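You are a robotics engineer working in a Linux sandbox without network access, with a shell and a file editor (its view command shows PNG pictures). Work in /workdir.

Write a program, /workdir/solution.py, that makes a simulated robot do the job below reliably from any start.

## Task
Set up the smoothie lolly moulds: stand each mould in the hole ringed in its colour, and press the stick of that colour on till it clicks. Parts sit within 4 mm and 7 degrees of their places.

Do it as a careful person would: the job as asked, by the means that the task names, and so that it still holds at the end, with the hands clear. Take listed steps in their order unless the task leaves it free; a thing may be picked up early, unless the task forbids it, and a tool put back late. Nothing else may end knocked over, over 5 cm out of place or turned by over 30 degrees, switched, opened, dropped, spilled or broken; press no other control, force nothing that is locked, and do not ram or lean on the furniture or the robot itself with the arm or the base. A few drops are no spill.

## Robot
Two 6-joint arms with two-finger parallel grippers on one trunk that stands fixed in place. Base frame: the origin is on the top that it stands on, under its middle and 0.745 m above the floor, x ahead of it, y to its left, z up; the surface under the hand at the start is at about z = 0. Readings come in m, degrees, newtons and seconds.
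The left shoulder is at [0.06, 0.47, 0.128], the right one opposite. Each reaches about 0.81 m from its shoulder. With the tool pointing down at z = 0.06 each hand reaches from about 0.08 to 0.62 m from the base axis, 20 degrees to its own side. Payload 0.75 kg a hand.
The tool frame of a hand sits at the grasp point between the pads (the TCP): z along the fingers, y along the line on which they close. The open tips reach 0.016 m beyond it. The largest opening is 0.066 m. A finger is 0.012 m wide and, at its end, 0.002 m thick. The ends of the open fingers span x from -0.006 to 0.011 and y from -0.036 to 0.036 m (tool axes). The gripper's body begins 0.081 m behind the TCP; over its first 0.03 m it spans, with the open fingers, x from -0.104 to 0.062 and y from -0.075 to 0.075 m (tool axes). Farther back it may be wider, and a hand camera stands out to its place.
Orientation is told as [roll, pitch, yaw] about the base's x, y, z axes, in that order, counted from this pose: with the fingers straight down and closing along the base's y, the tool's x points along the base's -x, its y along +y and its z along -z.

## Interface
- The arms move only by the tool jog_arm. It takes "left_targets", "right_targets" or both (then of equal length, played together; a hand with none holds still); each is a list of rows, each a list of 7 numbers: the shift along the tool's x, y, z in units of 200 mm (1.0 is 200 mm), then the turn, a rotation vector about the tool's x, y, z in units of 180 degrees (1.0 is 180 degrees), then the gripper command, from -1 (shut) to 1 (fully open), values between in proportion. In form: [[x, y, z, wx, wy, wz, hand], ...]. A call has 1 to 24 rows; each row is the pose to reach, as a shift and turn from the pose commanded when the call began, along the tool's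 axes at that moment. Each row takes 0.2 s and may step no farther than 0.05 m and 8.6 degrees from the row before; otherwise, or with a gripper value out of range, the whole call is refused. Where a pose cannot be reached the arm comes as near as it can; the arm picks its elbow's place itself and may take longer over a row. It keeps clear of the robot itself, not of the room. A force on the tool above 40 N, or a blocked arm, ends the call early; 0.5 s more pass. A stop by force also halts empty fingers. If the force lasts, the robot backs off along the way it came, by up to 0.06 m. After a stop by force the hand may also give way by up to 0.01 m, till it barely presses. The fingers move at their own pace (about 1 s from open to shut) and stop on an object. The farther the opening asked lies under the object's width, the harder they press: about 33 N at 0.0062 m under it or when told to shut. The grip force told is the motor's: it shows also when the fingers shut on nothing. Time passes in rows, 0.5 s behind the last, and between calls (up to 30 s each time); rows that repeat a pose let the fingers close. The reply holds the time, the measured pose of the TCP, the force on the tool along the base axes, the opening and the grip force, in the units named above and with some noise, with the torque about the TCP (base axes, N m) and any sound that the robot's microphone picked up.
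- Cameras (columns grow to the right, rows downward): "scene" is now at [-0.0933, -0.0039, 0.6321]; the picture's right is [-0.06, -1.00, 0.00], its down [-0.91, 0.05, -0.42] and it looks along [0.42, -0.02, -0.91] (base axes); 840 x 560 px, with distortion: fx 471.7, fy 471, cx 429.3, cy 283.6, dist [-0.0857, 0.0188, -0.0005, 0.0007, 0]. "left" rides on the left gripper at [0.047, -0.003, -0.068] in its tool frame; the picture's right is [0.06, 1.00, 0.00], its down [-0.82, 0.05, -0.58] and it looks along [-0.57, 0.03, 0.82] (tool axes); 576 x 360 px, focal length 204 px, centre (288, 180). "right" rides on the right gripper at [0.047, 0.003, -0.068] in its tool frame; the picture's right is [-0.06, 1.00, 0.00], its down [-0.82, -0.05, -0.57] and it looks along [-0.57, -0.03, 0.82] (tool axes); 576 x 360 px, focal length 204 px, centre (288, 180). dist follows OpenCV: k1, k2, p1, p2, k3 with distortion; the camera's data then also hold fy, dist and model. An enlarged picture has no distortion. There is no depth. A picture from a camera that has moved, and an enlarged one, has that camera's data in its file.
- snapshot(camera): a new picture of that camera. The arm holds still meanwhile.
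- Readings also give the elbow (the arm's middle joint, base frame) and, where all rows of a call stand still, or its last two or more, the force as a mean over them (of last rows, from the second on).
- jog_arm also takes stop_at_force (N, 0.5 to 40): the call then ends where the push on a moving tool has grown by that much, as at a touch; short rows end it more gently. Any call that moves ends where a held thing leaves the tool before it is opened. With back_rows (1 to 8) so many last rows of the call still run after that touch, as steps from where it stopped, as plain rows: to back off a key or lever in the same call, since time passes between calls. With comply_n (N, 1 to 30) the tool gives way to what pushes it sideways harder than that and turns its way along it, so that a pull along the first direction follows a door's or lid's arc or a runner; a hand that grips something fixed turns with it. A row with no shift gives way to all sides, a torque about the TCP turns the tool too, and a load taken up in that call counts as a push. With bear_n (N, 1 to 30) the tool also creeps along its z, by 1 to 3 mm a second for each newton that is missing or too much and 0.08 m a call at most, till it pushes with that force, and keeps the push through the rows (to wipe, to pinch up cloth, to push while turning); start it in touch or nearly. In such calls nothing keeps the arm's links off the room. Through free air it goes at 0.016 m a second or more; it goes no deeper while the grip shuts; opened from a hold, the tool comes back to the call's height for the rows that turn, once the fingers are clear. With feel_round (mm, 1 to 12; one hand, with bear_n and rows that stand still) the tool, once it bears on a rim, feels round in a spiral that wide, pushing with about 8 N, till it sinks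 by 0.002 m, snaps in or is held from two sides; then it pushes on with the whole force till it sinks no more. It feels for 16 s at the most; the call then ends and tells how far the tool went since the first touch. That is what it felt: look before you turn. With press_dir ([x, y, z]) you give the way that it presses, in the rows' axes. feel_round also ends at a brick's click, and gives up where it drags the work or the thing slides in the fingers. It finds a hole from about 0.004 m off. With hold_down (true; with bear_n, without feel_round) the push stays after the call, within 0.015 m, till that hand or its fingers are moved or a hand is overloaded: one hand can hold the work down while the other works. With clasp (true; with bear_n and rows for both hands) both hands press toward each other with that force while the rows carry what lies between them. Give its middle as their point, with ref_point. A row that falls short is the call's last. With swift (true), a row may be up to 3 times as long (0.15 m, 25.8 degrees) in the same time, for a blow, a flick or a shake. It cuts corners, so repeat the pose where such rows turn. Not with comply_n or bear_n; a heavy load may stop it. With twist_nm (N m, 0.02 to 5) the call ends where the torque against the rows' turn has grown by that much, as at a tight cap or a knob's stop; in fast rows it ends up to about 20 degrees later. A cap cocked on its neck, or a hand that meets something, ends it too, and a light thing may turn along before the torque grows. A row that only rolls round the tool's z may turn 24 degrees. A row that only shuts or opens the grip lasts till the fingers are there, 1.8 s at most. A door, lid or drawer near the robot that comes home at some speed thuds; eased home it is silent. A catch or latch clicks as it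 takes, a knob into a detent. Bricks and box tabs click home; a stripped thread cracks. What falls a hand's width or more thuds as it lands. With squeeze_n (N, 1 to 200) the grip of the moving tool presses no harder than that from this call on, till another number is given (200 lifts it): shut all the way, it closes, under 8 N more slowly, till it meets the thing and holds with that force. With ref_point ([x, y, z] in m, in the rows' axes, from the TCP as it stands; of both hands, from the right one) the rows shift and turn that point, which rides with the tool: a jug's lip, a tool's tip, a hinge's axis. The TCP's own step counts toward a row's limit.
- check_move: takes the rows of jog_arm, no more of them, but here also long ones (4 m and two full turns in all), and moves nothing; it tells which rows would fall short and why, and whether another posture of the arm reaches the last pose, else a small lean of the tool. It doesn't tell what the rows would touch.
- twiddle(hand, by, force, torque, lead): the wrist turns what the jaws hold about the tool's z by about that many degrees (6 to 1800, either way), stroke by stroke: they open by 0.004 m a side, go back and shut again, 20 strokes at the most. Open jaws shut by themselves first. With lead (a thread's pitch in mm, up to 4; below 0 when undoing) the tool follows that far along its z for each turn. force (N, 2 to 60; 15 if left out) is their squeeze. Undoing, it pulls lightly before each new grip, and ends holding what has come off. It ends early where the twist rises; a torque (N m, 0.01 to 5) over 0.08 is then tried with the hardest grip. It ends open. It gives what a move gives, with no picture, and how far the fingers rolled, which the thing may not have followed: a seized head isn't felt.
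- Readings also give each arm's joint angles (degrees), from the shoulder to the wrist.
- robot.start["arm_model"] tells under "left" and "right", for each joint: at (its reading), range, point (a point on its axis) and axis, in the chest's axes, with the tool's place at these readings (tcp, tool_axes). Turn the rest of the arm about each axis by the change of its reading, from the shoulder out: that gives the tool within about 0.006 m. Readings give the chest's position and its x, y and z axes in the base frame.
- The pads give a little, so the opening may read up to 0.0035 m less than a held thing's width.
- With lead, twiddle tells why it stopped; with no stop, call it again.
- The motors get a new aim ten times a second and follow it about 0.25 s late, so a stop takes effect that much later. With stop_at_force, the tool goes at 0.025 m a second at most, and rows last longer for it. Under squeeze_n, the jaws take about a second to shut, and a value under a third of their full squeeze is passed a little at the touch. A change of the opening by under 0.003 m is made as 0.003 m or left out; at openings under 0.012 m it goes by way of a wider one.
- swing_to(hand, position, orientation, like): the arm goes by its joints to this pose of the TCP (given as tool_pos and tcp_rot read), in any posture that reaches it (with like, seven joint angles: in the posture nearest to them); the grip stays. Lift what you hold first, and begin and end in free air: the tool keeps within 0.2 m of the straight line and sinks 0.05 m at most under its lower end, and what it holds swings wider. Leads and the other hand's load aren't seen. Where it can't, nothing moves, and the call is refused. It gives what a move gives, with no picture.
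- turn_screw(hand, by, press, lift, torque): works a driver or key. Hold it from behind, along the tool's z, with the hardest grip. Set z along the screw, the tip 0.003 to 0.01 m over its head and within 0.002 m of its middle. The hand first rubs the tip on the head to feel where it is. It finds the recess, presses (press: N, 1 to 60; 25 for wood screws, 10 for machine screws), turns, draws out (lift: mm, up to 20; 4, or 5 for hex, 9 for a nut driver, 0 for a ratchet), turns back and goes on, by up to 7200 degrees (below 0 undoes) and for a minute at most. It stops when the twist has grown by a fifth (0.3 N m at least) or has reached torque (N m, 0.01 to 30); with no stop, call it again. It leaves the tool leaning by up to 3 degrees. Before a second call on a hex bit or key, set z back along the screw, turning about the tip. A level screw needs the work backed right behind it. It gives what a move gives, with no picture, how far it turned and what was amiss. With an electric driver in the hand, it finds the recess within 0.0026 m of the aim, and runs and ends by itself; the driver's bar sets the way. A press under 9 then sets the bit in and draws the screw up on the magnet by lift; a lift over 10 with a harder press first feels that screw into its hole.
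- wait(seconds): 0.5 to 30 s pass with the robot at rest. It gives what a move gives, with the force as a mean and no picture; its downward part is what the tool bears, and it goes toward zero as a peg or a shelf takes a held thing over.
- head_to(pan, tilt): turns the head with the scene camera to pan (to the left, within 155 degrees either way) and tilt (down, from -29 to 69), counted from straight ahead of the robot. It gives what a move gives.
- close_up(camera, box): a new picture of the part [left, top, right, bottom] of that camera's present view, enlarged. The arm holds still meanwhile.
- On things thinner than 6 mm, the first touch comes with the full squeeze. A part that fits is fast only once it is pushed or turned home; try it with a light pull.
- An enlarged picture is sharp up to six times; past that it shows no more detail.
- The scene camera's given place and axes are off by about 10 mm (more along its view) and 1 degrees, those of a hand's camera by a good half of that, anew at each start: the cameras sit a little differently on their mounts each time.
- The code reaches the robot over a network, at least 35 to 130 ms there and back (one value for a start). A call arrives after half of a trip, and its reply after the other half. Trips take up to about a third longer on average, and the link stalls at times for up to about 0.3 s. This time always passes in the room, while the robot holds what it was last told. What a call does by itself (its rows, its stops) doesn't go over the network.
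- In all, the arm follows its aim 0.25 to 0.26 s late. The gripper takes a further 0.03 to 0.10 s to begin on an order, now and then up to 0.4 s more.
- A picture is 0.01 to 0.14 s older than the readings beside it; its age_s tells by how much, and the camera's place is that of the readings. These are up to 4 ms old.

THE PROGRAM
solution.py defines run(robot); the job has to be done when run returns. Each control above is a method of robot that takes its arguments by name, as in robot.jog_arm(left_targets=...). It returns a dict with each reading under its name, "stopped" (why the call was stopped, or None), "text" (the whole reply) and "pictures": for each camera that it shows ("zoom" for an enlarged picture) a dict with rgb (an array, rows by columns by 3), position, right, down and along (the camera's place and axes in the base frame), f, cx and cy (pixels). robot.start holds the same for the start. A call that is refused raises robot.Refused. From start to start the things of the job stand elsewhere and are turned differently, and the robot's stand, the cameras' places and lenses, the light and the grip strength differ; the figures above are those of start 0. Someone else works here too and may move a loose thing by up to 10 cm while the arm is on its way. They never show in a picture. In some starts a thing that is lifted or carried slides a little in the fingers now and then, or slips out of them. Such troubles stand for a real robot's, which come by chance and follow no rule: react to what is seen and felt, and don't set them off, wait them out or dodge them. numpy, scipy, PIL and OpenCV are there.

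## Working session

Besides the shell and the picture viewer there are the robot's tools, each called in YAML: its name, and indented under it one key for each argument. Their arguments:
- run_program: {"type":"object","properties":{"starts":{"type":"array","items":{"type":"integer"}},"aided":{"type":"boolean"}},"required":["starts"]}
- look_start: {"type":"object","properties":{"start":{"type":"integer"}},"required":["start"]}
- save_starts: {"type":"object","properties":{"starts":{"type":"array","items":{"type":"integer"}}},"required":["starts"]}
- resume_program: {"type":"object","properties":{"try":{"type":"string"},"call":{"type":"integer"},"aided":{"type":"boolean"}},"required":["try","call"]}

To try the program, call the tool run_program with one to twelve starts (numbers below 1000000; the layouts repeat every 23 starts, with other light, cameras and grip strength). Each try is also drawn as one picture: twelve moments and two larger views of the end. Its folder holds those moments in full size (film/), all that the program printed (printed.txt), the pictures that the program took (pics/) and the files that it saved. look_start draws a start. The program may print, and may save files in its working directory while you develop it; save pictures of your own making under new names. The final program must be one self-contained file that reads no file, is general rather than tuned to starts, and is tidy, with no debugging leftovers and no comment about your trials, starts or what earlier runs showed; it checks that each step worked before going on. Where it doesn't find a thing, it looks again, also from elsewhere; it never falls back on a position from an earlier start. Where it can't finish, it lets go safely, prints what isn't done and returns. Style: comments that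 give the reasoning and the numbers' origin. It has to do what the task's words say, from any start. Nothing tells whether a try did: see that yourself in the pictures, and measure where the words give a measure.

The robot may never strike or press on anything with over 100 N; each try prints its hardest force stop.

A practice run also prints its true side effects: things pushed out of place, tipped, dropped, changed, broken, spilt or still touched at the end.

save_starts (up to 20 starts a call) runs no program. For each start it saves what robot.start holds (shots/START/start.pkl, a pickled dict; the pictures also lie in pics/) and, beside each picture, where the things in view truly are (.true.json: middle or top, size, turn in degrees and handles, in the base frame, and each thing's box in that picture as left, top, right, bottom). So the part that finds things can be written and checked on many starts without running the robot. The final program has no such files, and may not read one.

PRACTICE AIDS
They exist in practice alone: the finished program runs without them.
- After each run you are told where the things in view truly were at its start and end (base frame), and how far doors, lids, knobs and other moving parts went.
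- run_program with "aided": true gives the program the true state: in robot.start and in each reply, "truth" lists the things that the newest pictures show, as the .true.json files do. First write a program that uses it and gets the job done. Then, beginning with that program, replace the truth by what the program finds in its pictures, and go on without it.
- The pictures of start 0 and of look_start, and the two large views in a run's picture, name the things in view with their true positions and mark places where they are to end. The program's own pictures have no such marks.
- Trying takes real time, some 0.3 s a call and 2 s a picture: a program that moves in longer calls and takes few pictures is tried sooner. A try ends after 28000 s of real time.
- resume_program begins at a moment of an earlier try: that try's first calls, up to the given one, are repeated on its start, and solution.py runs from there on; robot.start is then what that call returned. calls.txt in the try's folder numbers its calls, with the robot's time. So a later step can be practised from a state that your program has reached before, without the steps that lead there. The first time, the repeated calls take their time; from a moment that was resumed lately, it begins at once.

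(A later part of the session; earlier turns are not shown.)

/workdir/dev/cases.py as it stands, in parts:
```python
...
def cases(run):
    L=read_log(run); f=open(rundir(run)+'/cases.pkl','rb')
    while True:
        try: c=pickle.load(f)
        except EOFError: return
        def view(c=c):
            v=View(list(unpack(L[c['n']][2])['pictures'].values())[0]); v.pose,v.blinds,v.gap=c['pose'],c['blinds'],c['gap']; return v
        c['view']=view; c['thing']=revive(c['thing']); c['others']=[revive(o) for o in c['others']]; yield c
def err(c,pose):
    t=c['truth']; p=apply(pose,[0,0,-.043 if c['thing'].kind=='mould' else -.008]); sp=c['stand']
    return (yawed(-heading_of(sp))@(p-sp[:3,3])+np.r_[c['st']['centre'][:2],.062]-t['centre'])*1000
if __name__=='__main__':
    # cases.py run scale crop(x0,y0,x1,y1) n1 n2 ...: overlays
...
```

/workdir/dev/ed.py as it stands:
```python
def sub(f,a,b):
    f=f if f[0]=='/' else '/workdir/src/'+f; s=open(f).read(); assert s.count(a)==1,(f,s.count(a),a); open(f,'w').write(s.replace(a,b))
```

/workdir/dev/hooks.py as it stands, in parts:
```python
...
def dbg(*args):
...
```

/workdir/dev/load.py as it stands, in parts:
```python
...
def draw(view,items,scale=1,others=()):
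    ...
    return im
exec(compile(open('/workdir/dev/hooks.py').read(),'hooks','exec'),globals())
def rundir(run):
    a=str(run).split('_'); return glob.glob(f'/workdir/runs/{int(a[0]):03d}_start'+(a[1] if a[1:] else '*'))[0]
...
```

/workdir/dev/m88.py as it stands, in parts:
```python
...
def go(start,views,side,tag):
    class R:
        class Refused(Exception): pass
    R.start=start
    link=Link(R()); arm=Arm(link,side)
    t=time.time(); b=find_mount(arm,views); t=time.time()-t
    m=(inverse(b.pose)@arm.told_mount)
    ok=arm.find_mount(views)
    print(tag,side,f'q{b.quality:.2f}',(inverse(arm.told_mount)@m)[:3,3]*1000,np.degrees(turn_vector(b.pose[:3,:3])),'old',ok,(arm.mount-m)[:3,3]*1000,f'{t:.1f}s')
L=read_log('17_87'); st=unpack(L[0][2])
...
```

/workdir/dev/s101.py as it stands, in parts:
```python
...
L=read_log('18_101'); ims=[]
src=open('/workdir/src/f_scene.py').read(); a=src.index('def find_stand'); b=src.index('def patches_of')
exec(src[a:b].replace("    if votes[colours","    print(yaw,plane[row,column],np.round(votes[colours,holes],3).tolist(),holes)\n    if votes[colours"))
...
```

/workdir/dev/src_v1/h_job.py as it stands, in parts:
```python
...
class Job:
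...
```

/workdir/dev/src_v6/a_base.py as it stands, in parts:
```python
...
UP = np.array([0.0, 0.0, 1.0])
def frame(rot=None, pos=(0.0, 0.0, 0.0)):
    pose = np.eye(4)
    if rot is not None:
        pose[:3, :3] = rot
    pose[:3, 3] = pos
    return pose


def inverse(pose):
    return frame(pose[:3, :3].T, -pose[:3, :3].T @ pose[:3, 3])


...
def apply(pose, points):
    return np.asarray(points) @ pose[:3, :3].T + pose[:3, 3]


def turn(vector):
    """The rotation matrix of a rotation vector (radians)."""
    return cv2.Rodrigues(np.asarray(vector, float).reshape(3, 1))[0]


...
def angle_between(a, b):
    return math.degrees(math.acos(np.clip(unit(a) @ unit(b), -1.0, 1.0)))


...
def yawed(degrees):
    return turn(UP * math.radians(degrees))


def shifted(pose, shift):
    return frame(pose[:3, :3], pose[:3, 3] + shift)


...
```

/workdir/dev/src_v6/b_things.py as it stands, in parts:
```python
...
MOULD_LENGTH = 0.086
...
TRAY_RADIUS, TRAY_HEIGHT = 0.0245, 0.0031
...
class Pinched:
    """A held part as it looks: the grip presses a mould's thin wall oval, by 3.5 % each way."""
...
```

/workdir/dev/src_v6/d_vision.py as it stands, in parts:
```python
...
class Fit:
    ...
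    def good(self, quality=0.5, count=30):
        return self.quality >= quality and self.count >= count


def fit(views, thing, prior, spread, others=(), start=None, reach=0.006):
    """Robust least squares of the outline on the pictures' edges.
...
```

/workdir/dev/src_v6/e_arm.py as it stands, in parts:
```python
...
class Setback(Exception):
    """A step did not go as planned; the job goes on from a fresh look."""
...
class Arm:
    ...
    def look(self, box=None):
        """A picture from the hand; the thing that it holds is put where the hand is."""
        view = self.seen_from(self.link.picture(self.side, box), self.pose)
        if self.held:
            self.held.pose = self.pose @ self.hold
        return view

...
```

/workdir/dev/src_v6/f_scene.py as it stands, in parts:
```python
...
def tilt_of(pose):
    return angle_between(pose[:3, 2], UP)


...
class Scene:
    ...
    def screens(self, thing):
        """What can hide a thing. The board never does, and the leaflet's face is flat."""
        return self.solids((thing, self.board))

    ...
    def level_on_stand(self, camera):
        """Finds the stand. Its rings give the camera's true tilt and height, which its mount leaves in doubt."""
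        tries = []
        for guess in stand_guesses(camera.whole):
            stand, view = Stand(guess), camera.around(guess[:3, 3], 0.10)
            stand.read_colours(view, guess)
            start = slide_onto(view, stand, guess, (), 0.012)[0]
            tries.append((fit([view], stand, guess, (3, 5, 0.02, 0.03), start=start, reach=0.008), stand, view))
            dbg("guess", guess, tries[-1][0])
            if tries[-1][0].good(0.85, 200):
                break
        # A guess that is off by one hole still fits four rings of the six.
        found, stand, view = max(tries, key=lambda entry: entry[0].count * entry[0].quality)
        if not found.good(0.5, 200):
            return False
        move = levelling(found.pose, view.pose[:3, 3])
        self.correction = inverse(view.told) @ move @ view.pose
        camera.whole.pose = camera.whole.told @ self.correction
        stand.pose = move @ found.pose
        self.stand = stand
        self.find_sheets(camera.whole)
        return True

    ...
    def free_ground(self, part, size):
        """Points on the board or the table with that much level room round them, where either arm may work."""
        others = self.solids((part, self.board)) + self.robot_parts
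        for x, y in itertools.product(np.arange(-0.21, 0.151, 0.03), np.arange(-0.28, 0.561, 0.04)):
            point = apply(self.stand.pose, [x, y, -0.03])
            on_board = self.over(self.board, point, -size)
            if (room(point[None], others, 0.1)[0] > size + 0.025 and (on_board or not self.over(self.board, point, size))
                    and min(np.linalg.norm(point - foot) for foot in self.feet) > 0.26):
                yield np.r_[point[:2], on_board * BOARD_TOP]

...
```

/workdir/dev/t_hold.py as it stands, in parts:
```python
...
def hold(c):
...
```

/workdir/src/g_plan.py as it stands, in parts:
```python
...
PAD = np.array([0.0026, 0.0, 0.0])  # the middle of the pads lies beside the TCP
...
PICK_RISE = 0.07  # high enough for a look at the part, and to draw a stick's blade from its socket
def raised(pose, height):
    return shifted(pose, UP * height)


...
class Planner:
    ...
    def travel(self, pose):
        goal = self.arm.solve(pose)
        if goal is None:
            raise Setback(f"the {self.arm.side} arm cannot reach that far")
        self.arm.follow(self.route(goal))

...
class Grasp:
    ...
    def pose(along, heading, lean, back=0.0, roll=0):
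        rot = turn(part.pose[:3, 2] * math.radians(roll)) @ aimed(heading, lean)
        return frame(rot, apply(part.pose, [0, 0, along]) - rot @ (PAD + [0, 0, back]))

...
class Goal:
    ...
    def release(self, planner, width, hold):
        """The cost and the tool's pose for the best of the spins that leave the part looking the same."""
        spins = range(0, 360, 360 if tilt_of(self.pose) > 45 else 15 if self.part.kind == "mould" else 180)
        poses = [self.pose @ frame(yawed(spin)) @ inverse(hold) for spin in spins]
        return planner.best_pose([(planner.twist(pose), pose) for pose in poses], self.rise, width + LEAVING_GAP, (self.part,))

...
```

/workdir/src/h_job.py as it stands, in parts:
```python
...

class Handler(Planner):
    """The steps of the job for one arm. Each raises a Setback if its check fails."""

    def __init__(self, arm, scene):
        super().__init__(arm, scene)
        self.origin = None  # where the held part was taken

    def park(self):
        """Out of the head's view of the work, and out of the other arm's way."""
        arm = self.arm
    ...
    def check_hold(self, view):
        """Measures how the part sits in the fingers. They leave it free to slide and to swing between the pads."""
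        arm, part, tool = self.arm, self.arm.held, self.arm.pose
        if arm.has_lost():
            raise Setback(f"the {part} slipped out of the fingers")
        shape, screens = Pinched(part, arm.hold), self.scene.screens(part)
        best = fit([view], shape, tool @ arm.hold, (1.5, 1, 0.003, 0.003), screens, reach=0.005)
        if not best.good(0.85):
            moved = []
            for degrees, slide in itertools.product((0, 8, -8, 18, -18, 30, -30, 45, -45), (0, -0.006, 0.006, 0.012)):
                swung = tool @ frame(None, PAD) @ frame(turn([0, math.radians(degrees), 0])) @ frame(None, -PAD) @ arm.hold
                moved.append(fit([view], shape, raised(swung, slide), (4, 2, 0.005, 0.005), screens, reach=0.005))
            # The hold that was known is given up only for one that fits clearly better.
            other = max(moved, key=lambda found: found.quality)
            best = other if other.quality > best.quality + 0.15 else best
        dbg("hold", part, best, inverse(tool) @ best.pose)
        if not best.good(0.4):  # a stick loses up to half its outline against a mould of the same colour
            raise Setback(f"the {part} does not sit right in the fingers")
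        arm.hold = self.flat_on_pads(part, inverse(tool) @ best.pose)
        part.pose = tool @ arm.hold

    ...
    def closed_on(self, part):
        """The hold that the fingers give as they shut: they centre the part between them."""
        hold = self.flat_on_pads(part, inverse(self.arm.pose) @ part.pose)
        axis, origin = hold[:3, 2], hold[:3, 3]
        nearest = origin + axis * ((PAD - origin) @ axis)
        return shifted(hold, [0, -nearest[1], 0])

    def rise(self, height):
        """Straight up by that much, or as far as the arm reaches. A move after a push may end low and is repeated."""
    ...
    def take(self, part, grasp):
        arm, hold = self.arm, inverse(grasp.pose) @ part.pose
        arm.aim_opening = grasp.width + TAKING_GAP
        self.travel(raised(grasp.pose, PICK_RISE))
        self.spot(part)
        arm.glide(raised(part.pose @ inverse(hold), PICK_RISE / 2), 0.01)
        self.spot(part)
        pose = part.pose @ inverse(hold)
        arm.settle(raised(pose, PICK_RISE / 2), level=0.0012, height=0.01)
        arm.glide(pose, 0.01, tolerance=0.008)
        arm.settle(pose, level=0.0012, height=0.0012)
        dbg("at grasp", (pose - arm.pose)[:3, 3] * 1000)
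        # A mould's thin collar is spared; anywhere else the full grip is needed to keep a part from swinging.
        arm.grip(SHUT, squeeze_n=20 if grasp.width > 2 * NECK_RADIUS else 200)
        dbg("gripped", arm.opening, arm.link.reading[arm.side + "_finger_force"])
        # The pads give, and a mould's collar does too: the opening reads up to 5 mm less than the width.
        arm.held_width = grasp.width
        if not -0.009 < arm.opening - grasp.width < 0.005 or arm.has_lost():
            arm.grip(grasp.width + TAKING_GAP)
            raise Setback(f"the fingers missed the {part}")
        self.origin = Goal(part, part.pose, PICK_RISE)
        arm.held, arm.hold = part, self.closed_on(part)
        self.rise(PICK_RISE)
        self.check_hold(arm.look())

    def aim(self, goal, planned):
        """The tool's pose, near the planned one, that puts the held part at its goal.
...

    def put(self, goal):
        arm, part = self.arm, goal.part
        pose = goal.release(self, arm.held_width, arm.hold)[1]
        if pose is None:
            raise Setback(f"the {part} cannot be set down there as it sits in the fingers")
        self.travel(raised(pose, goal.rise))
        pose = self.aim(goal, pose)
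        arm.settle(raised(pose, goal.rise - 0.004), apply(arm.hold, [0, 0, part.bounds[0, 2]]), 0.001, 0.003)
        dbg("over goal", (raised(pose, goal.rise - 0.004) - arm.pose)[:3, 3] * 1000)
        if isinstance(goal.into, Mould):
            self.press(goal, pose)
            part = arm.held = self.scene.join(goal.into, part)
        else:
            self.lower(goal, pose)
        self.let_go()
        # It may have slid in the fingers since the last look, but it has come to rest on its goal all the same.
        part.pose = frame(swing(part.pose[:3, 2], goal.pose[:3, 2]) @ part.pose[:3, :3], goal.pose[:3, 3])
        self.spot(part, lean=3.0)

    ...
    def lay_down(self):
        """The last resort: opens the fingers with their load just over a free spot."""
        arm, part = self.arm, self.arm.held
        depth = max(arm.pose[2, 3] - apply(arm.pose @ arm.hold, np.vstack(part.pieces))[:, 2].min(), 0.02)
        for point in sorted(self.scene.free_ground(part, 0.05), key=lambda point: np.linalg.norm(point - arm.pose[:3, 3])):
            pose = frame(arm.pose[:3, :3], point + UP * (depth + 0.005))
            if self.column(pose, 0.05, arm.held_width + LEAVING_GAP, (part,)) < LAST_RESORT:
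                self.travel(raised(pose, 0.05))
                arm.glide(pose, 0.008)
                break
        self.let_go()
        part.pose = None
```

View /tmp/show.png

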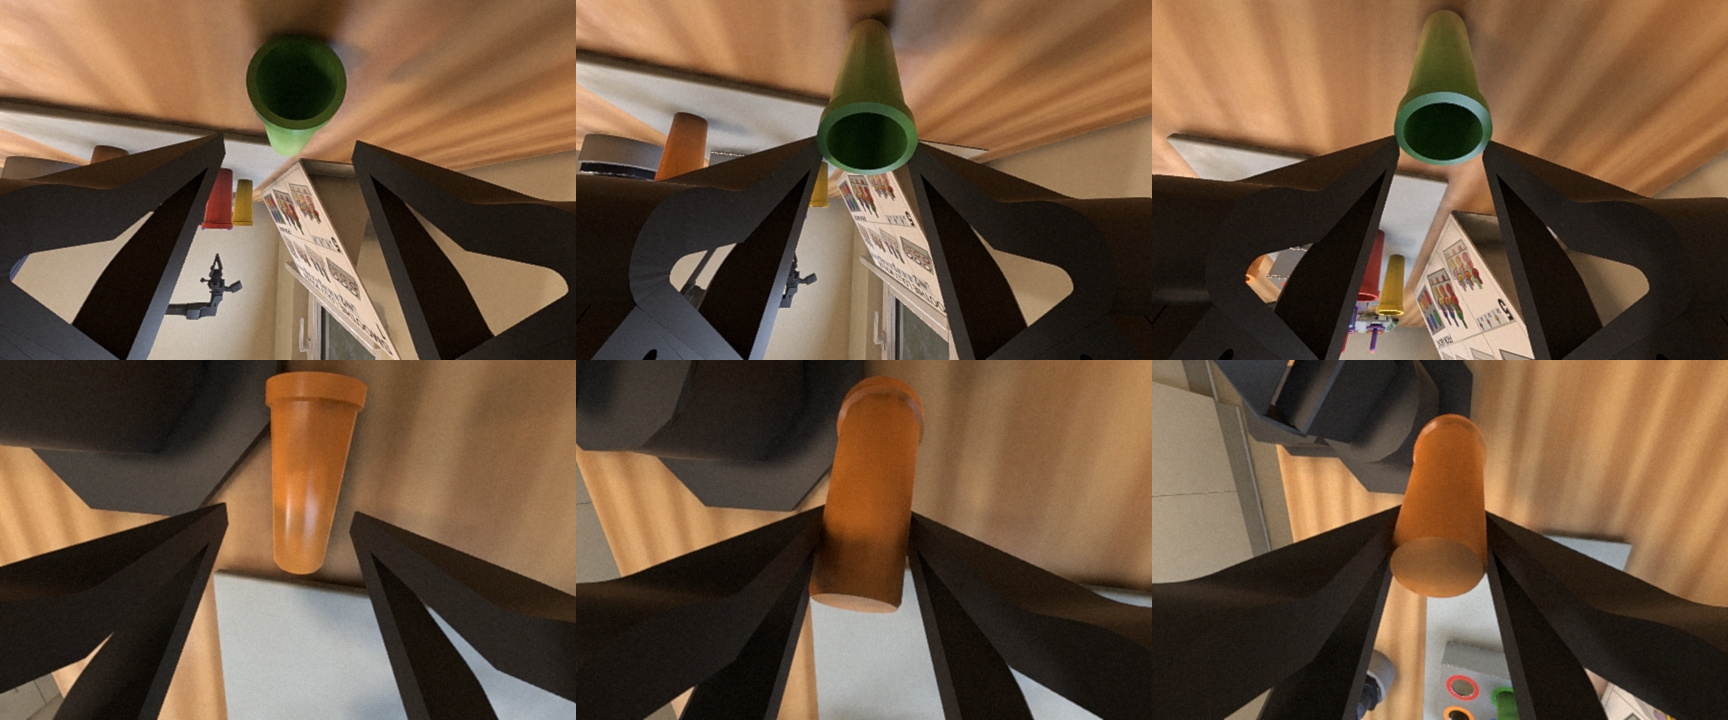

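```bash
cd /workdir; python3 - <<'EOF'
import sys; sys.path.insert(0,'dev')
from ed import sub
sub('h_job.py','''        if not best.good(0.85):
            moved = []
            for degrees, slide in itertools.product((0, 8, -8, 18, -18, 30, -30, 45, -45), (0, -0.006, 0.006, 0.012)):
                swung = tool @ frame(None, PAD) @ frame(turn([0, math.radians(degrees), 0])) @ frame(None, -PAD) @ arm.hold
                moved.append(fit([view], shape, raised(swung, slide), (4, 2, 0.005, 0.005), screens, reach=0.005))
            # The hold that was known is given up only for one that fits clearly better.
            other = max(moved, key=lambda found: found.quality)
            best = other if other.quality > best.quality + 0.15 else best
''','''        # What was taken lying may swing by a quarter turn, till it hangs straight down.
        for enough, swings in ((0.85, (0, 8, 18, 30)), (0.65, (42, 54, 66, 78, 90))):
            if best.good(enough):
                break
            moved = []
            for degrees, slide in itertools.product({*swings, *np.negative(swings)}, np.linspace(-0.012, 0.012, 5)):
                swung = tool @ frame(turn([0, math.radians(degrees), 0]), PAD) @ frame(None, -PAD) @ arm.hold
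                moved.append(fit([view], shape, raised(swung, slide), (4, 2, 0.005, 0.005), screens, reach=0.005))
            # The hold that was known is given up only for one that fits clearly better.
            other = max(moved, key=lambda found: found.quality * (found.count >= 30))
            best = other if other.good(best.quality + 0.15) else best
''')
EOF
cat > dev/t_swing.py <<'EOF'
import sys; sys.path.insert(0,'/workdir/dev')
from cases import *
import load,types
def redo(c):
    part=c['thing']; tool,half=c['gap']; v=c['view']()
    arm=types.SimpleNamespace(held=part,pose=tool,hold=inverse(tool)@part.pose,has_lost=lambda:False,opening=2*half,held_width=0.017,side='x')
    h=Handler(arm,types.SimpleNamespace(screens=lambda p:c['others'])); got=[]
    load.dbg=lambda *a: got.append(a[2]); t=time.time()
    try: h.check_hold(v); ok=True
    except Setback: ok=False
    return got[0],ok,time.time()-t
if __name__=='__main__':
    Q=collections.defaultdict(list)
    for d in sys.argv[1:]:
      for dd in sorted(glob.glob(f'/workdir/runs/0{d}_start*')) if '_' not in d else [rundir(d)]:
        run=dd.split('/')[-1].replace('start','')
        try: C=[c for c in cases(run) if c['tag']=='hold']
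        except Exception as e: print(run,'skip',e); continue
        for c in C:
            if c['thing'].pose is None: continue
            f,ok,t=redo(c); ch=np.linalg.norm((f.pose-c['found'])[:3,3])*1000; an=angle_between(f.pose[:3,2],c['found'][:3,2])
            Q[c['thing'].kind].append(round(f.quality,2))
            if ch>1.5 or an>2.5 or not ok or (f.quality<.62 and c['thing'].kind=='mould'):
                print(run,c['n'],c['thing'],f'q{f.quality:.2f} n{f.count} ok={ok} change {ch:.1f}mm {an:.0f}deg tilt {tilt_of(f.pose):.0f}',*(('err',err(c,f.pose),'was',err(c,c['found']),'true tilt',c['truth']['tilt']) if c['truth'] else ()),f'{t:.1f}s',flush=True)
    for k,v in Q.items(): print(k,len(v),sorted(v)[:12])
EOF
ls runs | sed 's/_.*//' | uniq -c | tail -12; (timeout 570 python3 dev/t_swing.py 29 > /tmp/a.txt & timeout 570 python3 dev/t_swing.py 27 > /tmp/b.txt; wait); cat /tmp/a.txt /tmp/b.txt
```

```text
      1 012
      1 013
      1 014
      4 015
      1 016
     12 017
     12 018
      4 025
      8 026
     12 027
     12 028
      6 029
029_3006 416 orange mould q0.55 n99 ok=True change 0.0mm 0deg tilt 118 err [-1.9 -4.8 -7.4] was [-1.9 -4.8 -7.4] true tilt 135 2.6s
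029_3006 419 orange mould q0.42 n59 ok=True change 0.0mm 0deg tilt 134 err [  1.1 -12.1  -6.7] was [  1.1 -12.1  -6.7] true tilt 153 2.1s
029_3012 149 green mould q0.94 n186 ok=True change 3.7mm 97deg tilt 21 err [-0.5  0.5  0.9] was [  5.9 -18.8  58.2] true tilt 22 3.3s
029_3012 152 green mould q0.68 n136 ok=True change 4.3mm 95deg tilt 23 err [-0.4  1.6  2.8] was [  5.9 -17.9  58.4] true tilt 23 3.5s
029_3012 154 green mould q0.81 n162 ok=True change 4.5mm 89deg tilt 13 err [0.  1.5 1.1] was [ 11.1 -44.5  30.9] true tilt 12 3.4s
mould 125 [0.42, 0.55, 0.68, 0.74, 0.77, 0.77, 0.79, 0.79, 0.8, 0.81, 0.81, 0.81]
stick 118 [0.6, 0.62, 0.62, 0.63, 0.64, 0.64, 0.64, 0.66, 0.66, 0.67, 0.67, 0.67]
027_2003 90 purple mould q0.83 n90 ok=True change 2.6mm 1deg tilt 87 1.0s
027_2004 353 orange stick q0.89 n132 ok=True change 1.8mm 2deg tilt 3 0.9s
027_2009 345 orange stick q0.79 n65 ok=True change 3.8mm 14deg tilt 13 0.7s
mould 223 [0.75, 0.78, 0.8, 0.81, 0.81, 0.82, 0.82, 0.82, 0.82, 0.82, 0.83, 0.83]
stick 220 [0.56, 0.57, 0.57, 0.58, 0.59, 0.62, 0.62, 0.62, 0.63, 0.63, 0.65, 0.65]
```

```bash
cd /workdir; grep -E "^\[(33[5-9]|34[0-9]|35[0-5]) " runs/027_start2009/dbg.txt | cut -c1-130; grep -E "^\[(34[5-9]|35[0-9]) " runs/027_start2004/dbg.txt | cut -c1-130;  grep -E "^\[(8[5-9]|9[0-9]) " runs/027_start2003/dbg.txt | cut -c1-130; cat > /tmp/v.py <<'EOF'
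import sys; sys.path.insert(0,'/workdir/dev')
from t_swing import *
ims=[]
for run,n in (('27_2009',345),('27_2004',353),('29_3006',416)):
    c=[c for c in cases(run) if c['tag']=='hold' and c['n']==n][0]; v=c['view'](); p0=c['thing'].pose; f,ok,t=redo(c)
    ims.append(np.vstack([draw(v,[(c['thing'],p)],2,c['others'])[0:560,300:860] for p in (c['found'],f.pose)]))
cv2.imwrite('/tmp/show.png',np.hstack(ims))
EOF
python3 /tmp/v.py
```

```text
[336 p98] spot orange-stick q0.83 n69 d[-0.8  0.4 -0.6] tilt0.2
[338 p99] spot orange-stick q0.87 n94 d[-0.1 -0.   0.1] tilt0.5
[340 p99] at grasp [-0.2 -0.4 -0.7]
[341 p99] gripped 0.0109 26.1
[343 p100] hold orange-stick q0.89 n92 d[-0.  -0.1  0.8] tilt0.9 [12.3 -0.  20.3] h-270/l24.2
[345 p101] hold orange-stick q0.63 n65 d[ 0.2 -0.4  0.3] tilt0.9 [12.5 -0.2 19.9] h-270/l24.3
[345 p101] goal orange-mould q0.93 n93 d[0.7 0.8 0.2] tilt0.4
[346 p101] over goal [ 0.6 -1.  -1.6]
[348 p102] hold orange-stick q0.69 n59 d[-0.  -0.1  0. ] tilt0.2 [12.5 -0.2 19.8] h-270/l24.4
[348 p102] goal orange-mould q0.90 n69 d[0.4 0.5 0.6] tilt0.4
[351 p102] entered [-1.4  0.3  3.8]
[352 p102] pressed 6 [-0.2  1.2  0.7] {'snap'}
[347 p100] spot orange-stick q0.80 n66 d[-0.9 -0.6 -0.2] tilt0.1
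[349 p101] spot orange-stick q0.94 n112 d[-0.   0.2  0.2] tilt0.4
[350 p101] at grasp [ 0.7  0.  -0.9]
[351 p101] gripped 0.0107 32.5
[353 p102] hold orange-stick q0.73 n105 d[ 0.2  0.4 -0.3] tilt1.7 [16.4 -0.2 18.5] h90/l36.9
[356 p103] hold orange-stick q0.66 n95 d[-0.9 -0.9  0.5] tilt1.4 [16.8  0.7 17.5] h90/l-36.9
[356 p103] goal orange-mould q1.00 n90 d[ 0.3 -0.2  0.2] tilt0.3
[358 p103] over goal [ 0.  -0.3  1.1]
[85 p41] spot purple-mould q0.88 n129 d[ 0.2 -0.  -0.4] tilt87.8
[87 p41] at grasp [0.3 0.4 0.7]
[88 p41] gripped 0.0389 16.9
[90 p42] hold purple-mould q0.97 n109 d[0.2 1.1 1.2] tilt86.3 [-2.2 -0.  -1.5] h4/l-51.3
[93 p43] hold purple-mould q0.97 n109 d[-0.2 -0.  -0.2] tilt0.7 [-2.2 -0.1 -1.3] h4/l-51.3
[93 p43] goal stand q1.00 n31 d[-0.3  0.   0.1] tilt0.1
[97 p43] over goal [-0.9  0.4 -1.2]
[99 p44] hold purple-mould q0.96 n108 d[ 0.1 -0.   0. ] tilt0.1 [-2.1 -0.  -1.3] h4/l-51.3
[99 p44] goal stand q1.00 n98 d[ 0.  -0.   0.5] tilt0.3
```

View /tmp/show.png

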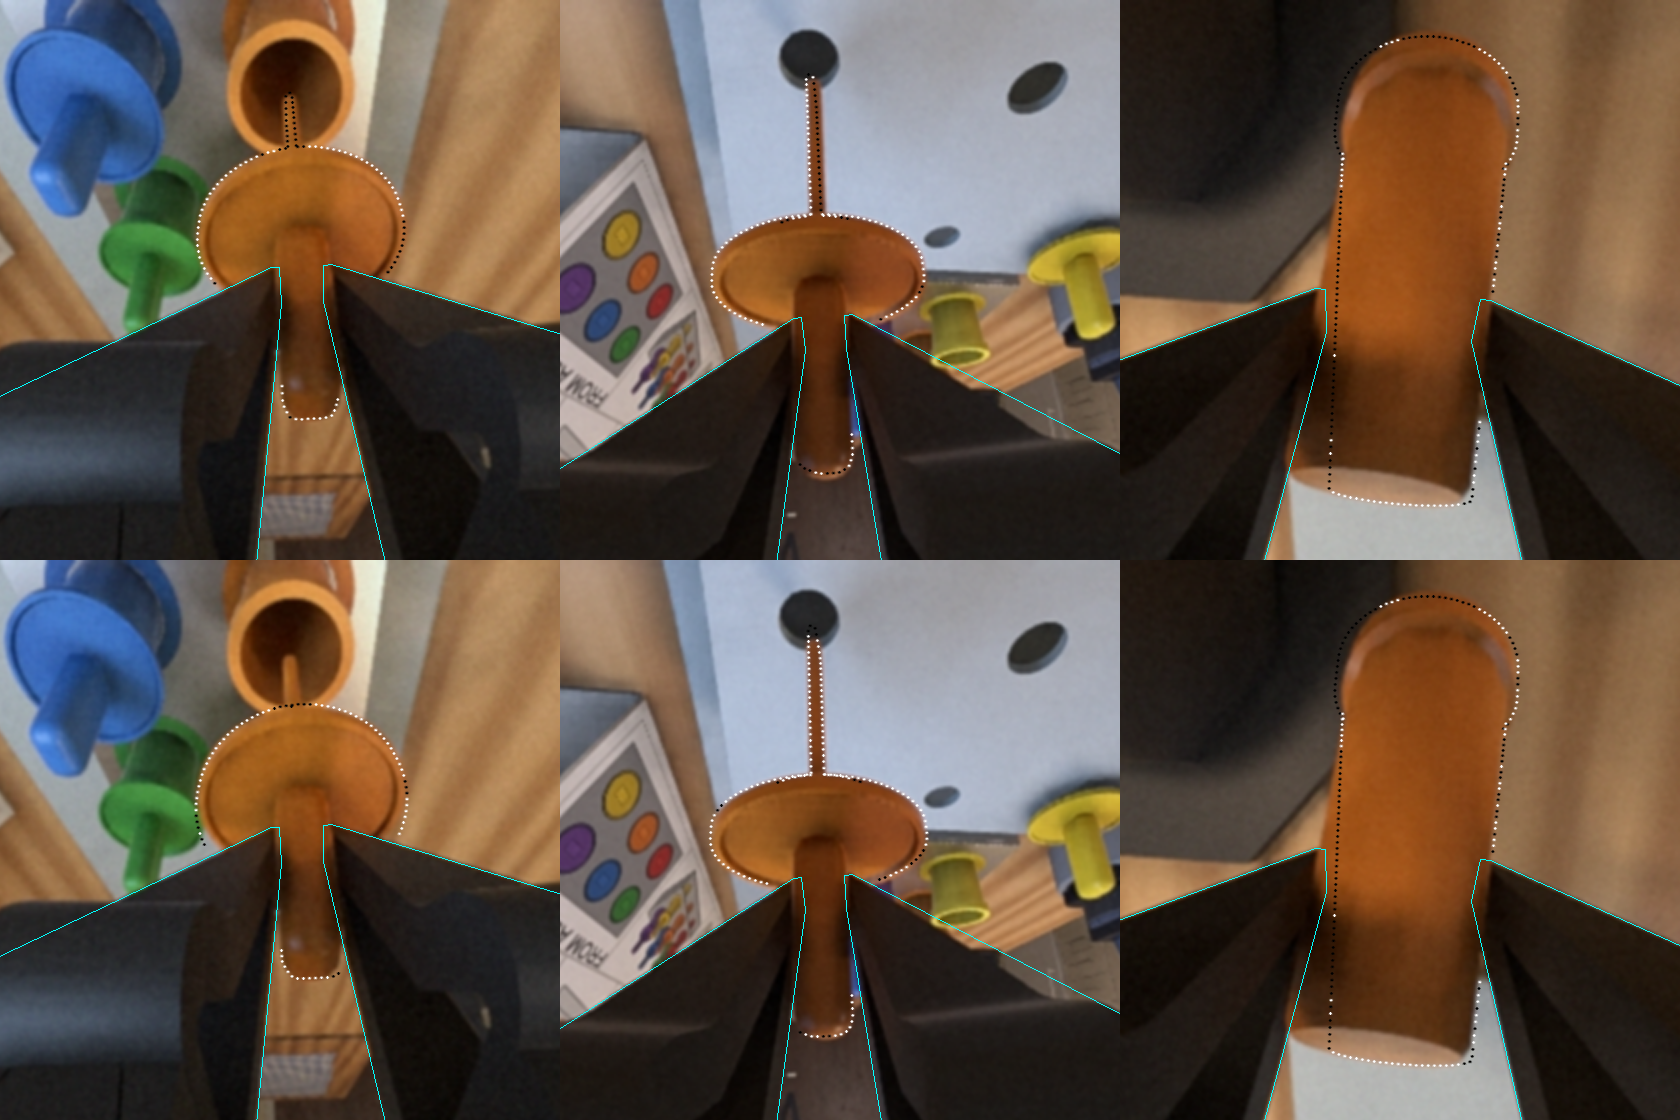

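```bash
cd /workdir; python3 - <<'EOF'
import sys; sys.path.insert(0,'dev')
from ed import sub
sub('h_job.py','''                swung = tool @ frame(turn([0, math.radians(degrees), 0]), PAD) @ frame(None, -PAD) @ arm.hold
''','''                swung = tool @ frame(turn([0, math.radians(degrees), 0]), pivot) @ frame(None, -pivot) @ arm.hold
''')
sub('h_job.py','''        shape, screens = Pinched(part, arm.hold), self.scene.screens(part)
''','''        shape, screens, pivot = Pinched(part, arm.hold), self.scene.screens(part), pinch_point(arm.hold)
''')
sub('h_job.py','''            # The hold that was known is given up only for one that fits clearly better.
            other = max(moved, key=lambda found: found.quality * (found.count >= 30))
            best = other if other.good(best.quality + 0.15) else best
''','''            # The known hold is given up only for one that fits clearly better, and not just by hiding more of the part.
            better = [found for found in moved if found.good(best.quality + 0.15, max(1.15 * best.count, 30))]
            best = max(better or [best], key=lambda found: found.quality)
''')
sub('h_job.py','''        axis, origin = hold[:3, 2], hold[:3, 3]
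        nearest = origin + axis * ((PAD - origin) @ axis)
        return shifted(hold, [0, -nearest[1], 0])
''','''        return shifted(hold, [0, -pinch_point(hold)[1], 0])
''')
sub('h_job.py','''class Handler(Planner):
''','''def pinch_point(hold):
    """The point on a held part's axis that is nearest to the middle of the pads."""
    return hold[:3, 3] + hold[:3, 2] * ((PAD - hold[:3, 3]) @ hold[:3, 2])


class Handler(Planner):
''')
EOF
(timeout 570 python3 dev/t_swing.py 29 28 > /tmp/a.txt & timeout 570 python3 dev/t_swing.py 27 26 > /tmp/b.txt; wait); cat /tmp/a.txt /tmp/b.txt
```

```text
029_2992 422 red stick q0.79 n106 ok=True change 1.7mm 1deg tilt 1 err [-0.5 -0.3  0.4] was [-0.2 -0.8 -1.1] true tilt 1 0.8s
029_3006 416 orange mould q0.95 n157 ok=True change 3.8mm 18deg tilt 136 err [-1.8  0.8  0. ] was [-1.9 -4.8 -7.4] true tilt 135 2.9s
029_3006 419 orange mould q0.49 n66 ok=True change 11.0mm 18deg tilt 152 err [ 1.1 -8.6  9.5] was [  1.1 -12.1  -6.7] true tilt 153 2.5s
029_3012 149 green mould q0.93 n183 ok=True change 3.8mm 97deg tilt 21 err [-0.4  0.3  0.9] was [  5.9 -18.8  58.2] true tilt 22 2.9s
029_3012 152 green mould q0.69 n131 ok=True change 4.8mm 95deg tilt 23 err [ 1.8 -1.9  0.8] was [  5.9 -17.9  58.4] true tilt 23 2.8s
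029_3012 154 green mould q0.87 n172 ok=True change 4.5mm 89deg tilt 13 err [0.2 1.  0.6] was [ 11.1 -44.5  30.9] true tilt 12 2.8s
028_2020 65 purple mould q0.59 n114 ok=True change 0.2mm 0deg tilt 0 2.7s
mould 353 [0.49, 0.59, 0.69, 0.73, 0.74, 0.76, 0.76, 0.77, 0.77, 0.79, 0.79, 0.79]
stick 336 [0.6, 0.6, 0.6, 0.62, 0.62, 0.63, 0.64, 0.64, 0.64, 0.64, 0.65, 0.66]
027_2003 90 purple mould q0.83 n90 ok=True change 2.6mm 1deg tilt 87 1.1s
027_2004 353 orange stick q0.89 n132 ok=True change 1.8mm 2deg tilt 3 0.8s
027_2006 280 blue stick q0.72 n72 ok=True change 1.9mm 2deg tilt 2 0.8s
026_1013 417 orange stick q0.90 n92 ok=True change 25.8mm 2deg tilt 3 err [ 0.5 -1.  -0.3] was [-0.1  0.1 25.5] true tilt 0 0.6s
mould 367 [0.75, 0.78, 0.79, 0.8, 0.8, 0.81, 0.81, 0.82, 0.82, 0.82, 0.82, 0.82]
stick 346 [0.57, 0.57, 0.57, 0.58, 0.59, 0.61, 0.61, 0.62, 0.62, 0.62, 0.62, 0.63]
```

```bash
cd /workdir; python3 - <<'EOF'
import sys; sys.path.insert(0,'dev')
from ed import sub
sub('h_job.py','''    def put(self, goal):
        arm, part = self.arm, goal.part
        pose = goal.release(self, arm.held_width, arm.hold)[1]
        if pose is None:
            raise Setback(f"the {part} cannot be set down there as it sits in the fingers")
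        self.travel(raised(pose, goal.rise))
        pose = self.aim(goal, pose)
''','''    def bring_over(self, goal):
        """Carries the held part to above its goal, and plans anew if it has swung by over 10 degrees on the way."""
        for _ in range(3):
            planned = goal.release(self, self.arm.held_width, self.arm.hold)[1]
            if planned is None:
                break
            self.travel(raised(planned, goal.rise))
            pose = self.aim(goal, planned)
            if angle_between((planned @ self.arm.hold)[:3, 2], goal.pose[:3, 2]) < 10:
                return pose
        raise Setback(f"the {goal.part} cannot be set down there as it sits in the fingers")

    def put(self, goal):
        arm, part, pose = self.arm, goal.part, self.bring_over(goal)
''')
sub('h_job.py','''        self.rise(PICK_RISE)
        self.check_hold(arm.look())
''','''        # What lay goes higher, so that it clears the standing moulds even if it swings and hangs down.
        self.rise(PICK_RISE + MOULD_LENGTH * (tilt_of(part.pose) > 45))
        self.check_hold(arm.look())
''')
sub('f_scene.py','np.arange(-0.28, 0.561, 0.04)','np.arange(-0.4, 0.561, 0.04)')
sub('h_job.py','''        depth = max(arm.pose[2, 3] - apply(arm.pose @ arm.hold, np.vstack(part.pieces))[:, 2].min(), 0.02)
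        for point in sorted(self.scene.free_ground(part, 0.05), key=lambda point: np.linalg.norm(point - arm.pose[:3, 3])):
            pose = frame(arm.pose[:3, :3], point + UP * (depth + 0.005))
''','''        depth = max(arm.pose[2, 3] - apply(arm.pose @ arm.hold, np.vstack(part.pieces))[:, 2].min(), 0.02)
        points = sorted(self.scene.free_ground(part, 0.05), key=lambda point: np.linalg.norm(point - arm.pose[:3, 3]))
        for point, yaw in itertools.product(points, (0, 45, -45, 90, -90)):
            pose = frame(yawed(yaw) @ arm.pose[:3, :3], point + UP * (depth + 0.005))
''')
EOF
cat > dev/x_force.py <<'EOF'
_gf = grasp_families; _put0 = Handler.put; _F = dict(laid=0)
def grasp_families(part):
    fams = _gf(part)
    if part.kind == "stick" and tilt_of(part.pose) > 45 and not part.failures and not getattr(part, "pinched", 0):
        return [(w, f) for w, f in fams if w == TRAY_HEIGHT] or fams
    return fams
def _put3(self, goal):
    if self.arm.held.kind == "stick" and self.arm.held_width == TRAY_HEIGHT: self.arm.held.pinched = 1
    if self.arm.held.kind == "stick" and _F["laid"] < 1:
        _F["laid"] += 1; p = self.arm.held; self.lay_down(); dbg("DROPPED", p, self.arm.pose, STATE["truth"].get(f"{p.colour} lolly stick")); p.failures.clear(); _F["clear"] = p
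        raise Setback("simulated slip")
    _put0(self, goal)
Handler.put = _put3
_cn = Job.carry_next
def _cn2(self):
    if _F.get("clear"): _F.pop("clear").failures.clear()
    return _cn(self)
Job.carry_next = _cn2
EOF
python3 dev/build.py dev/x_force.py
```

```text
2179 lines
```

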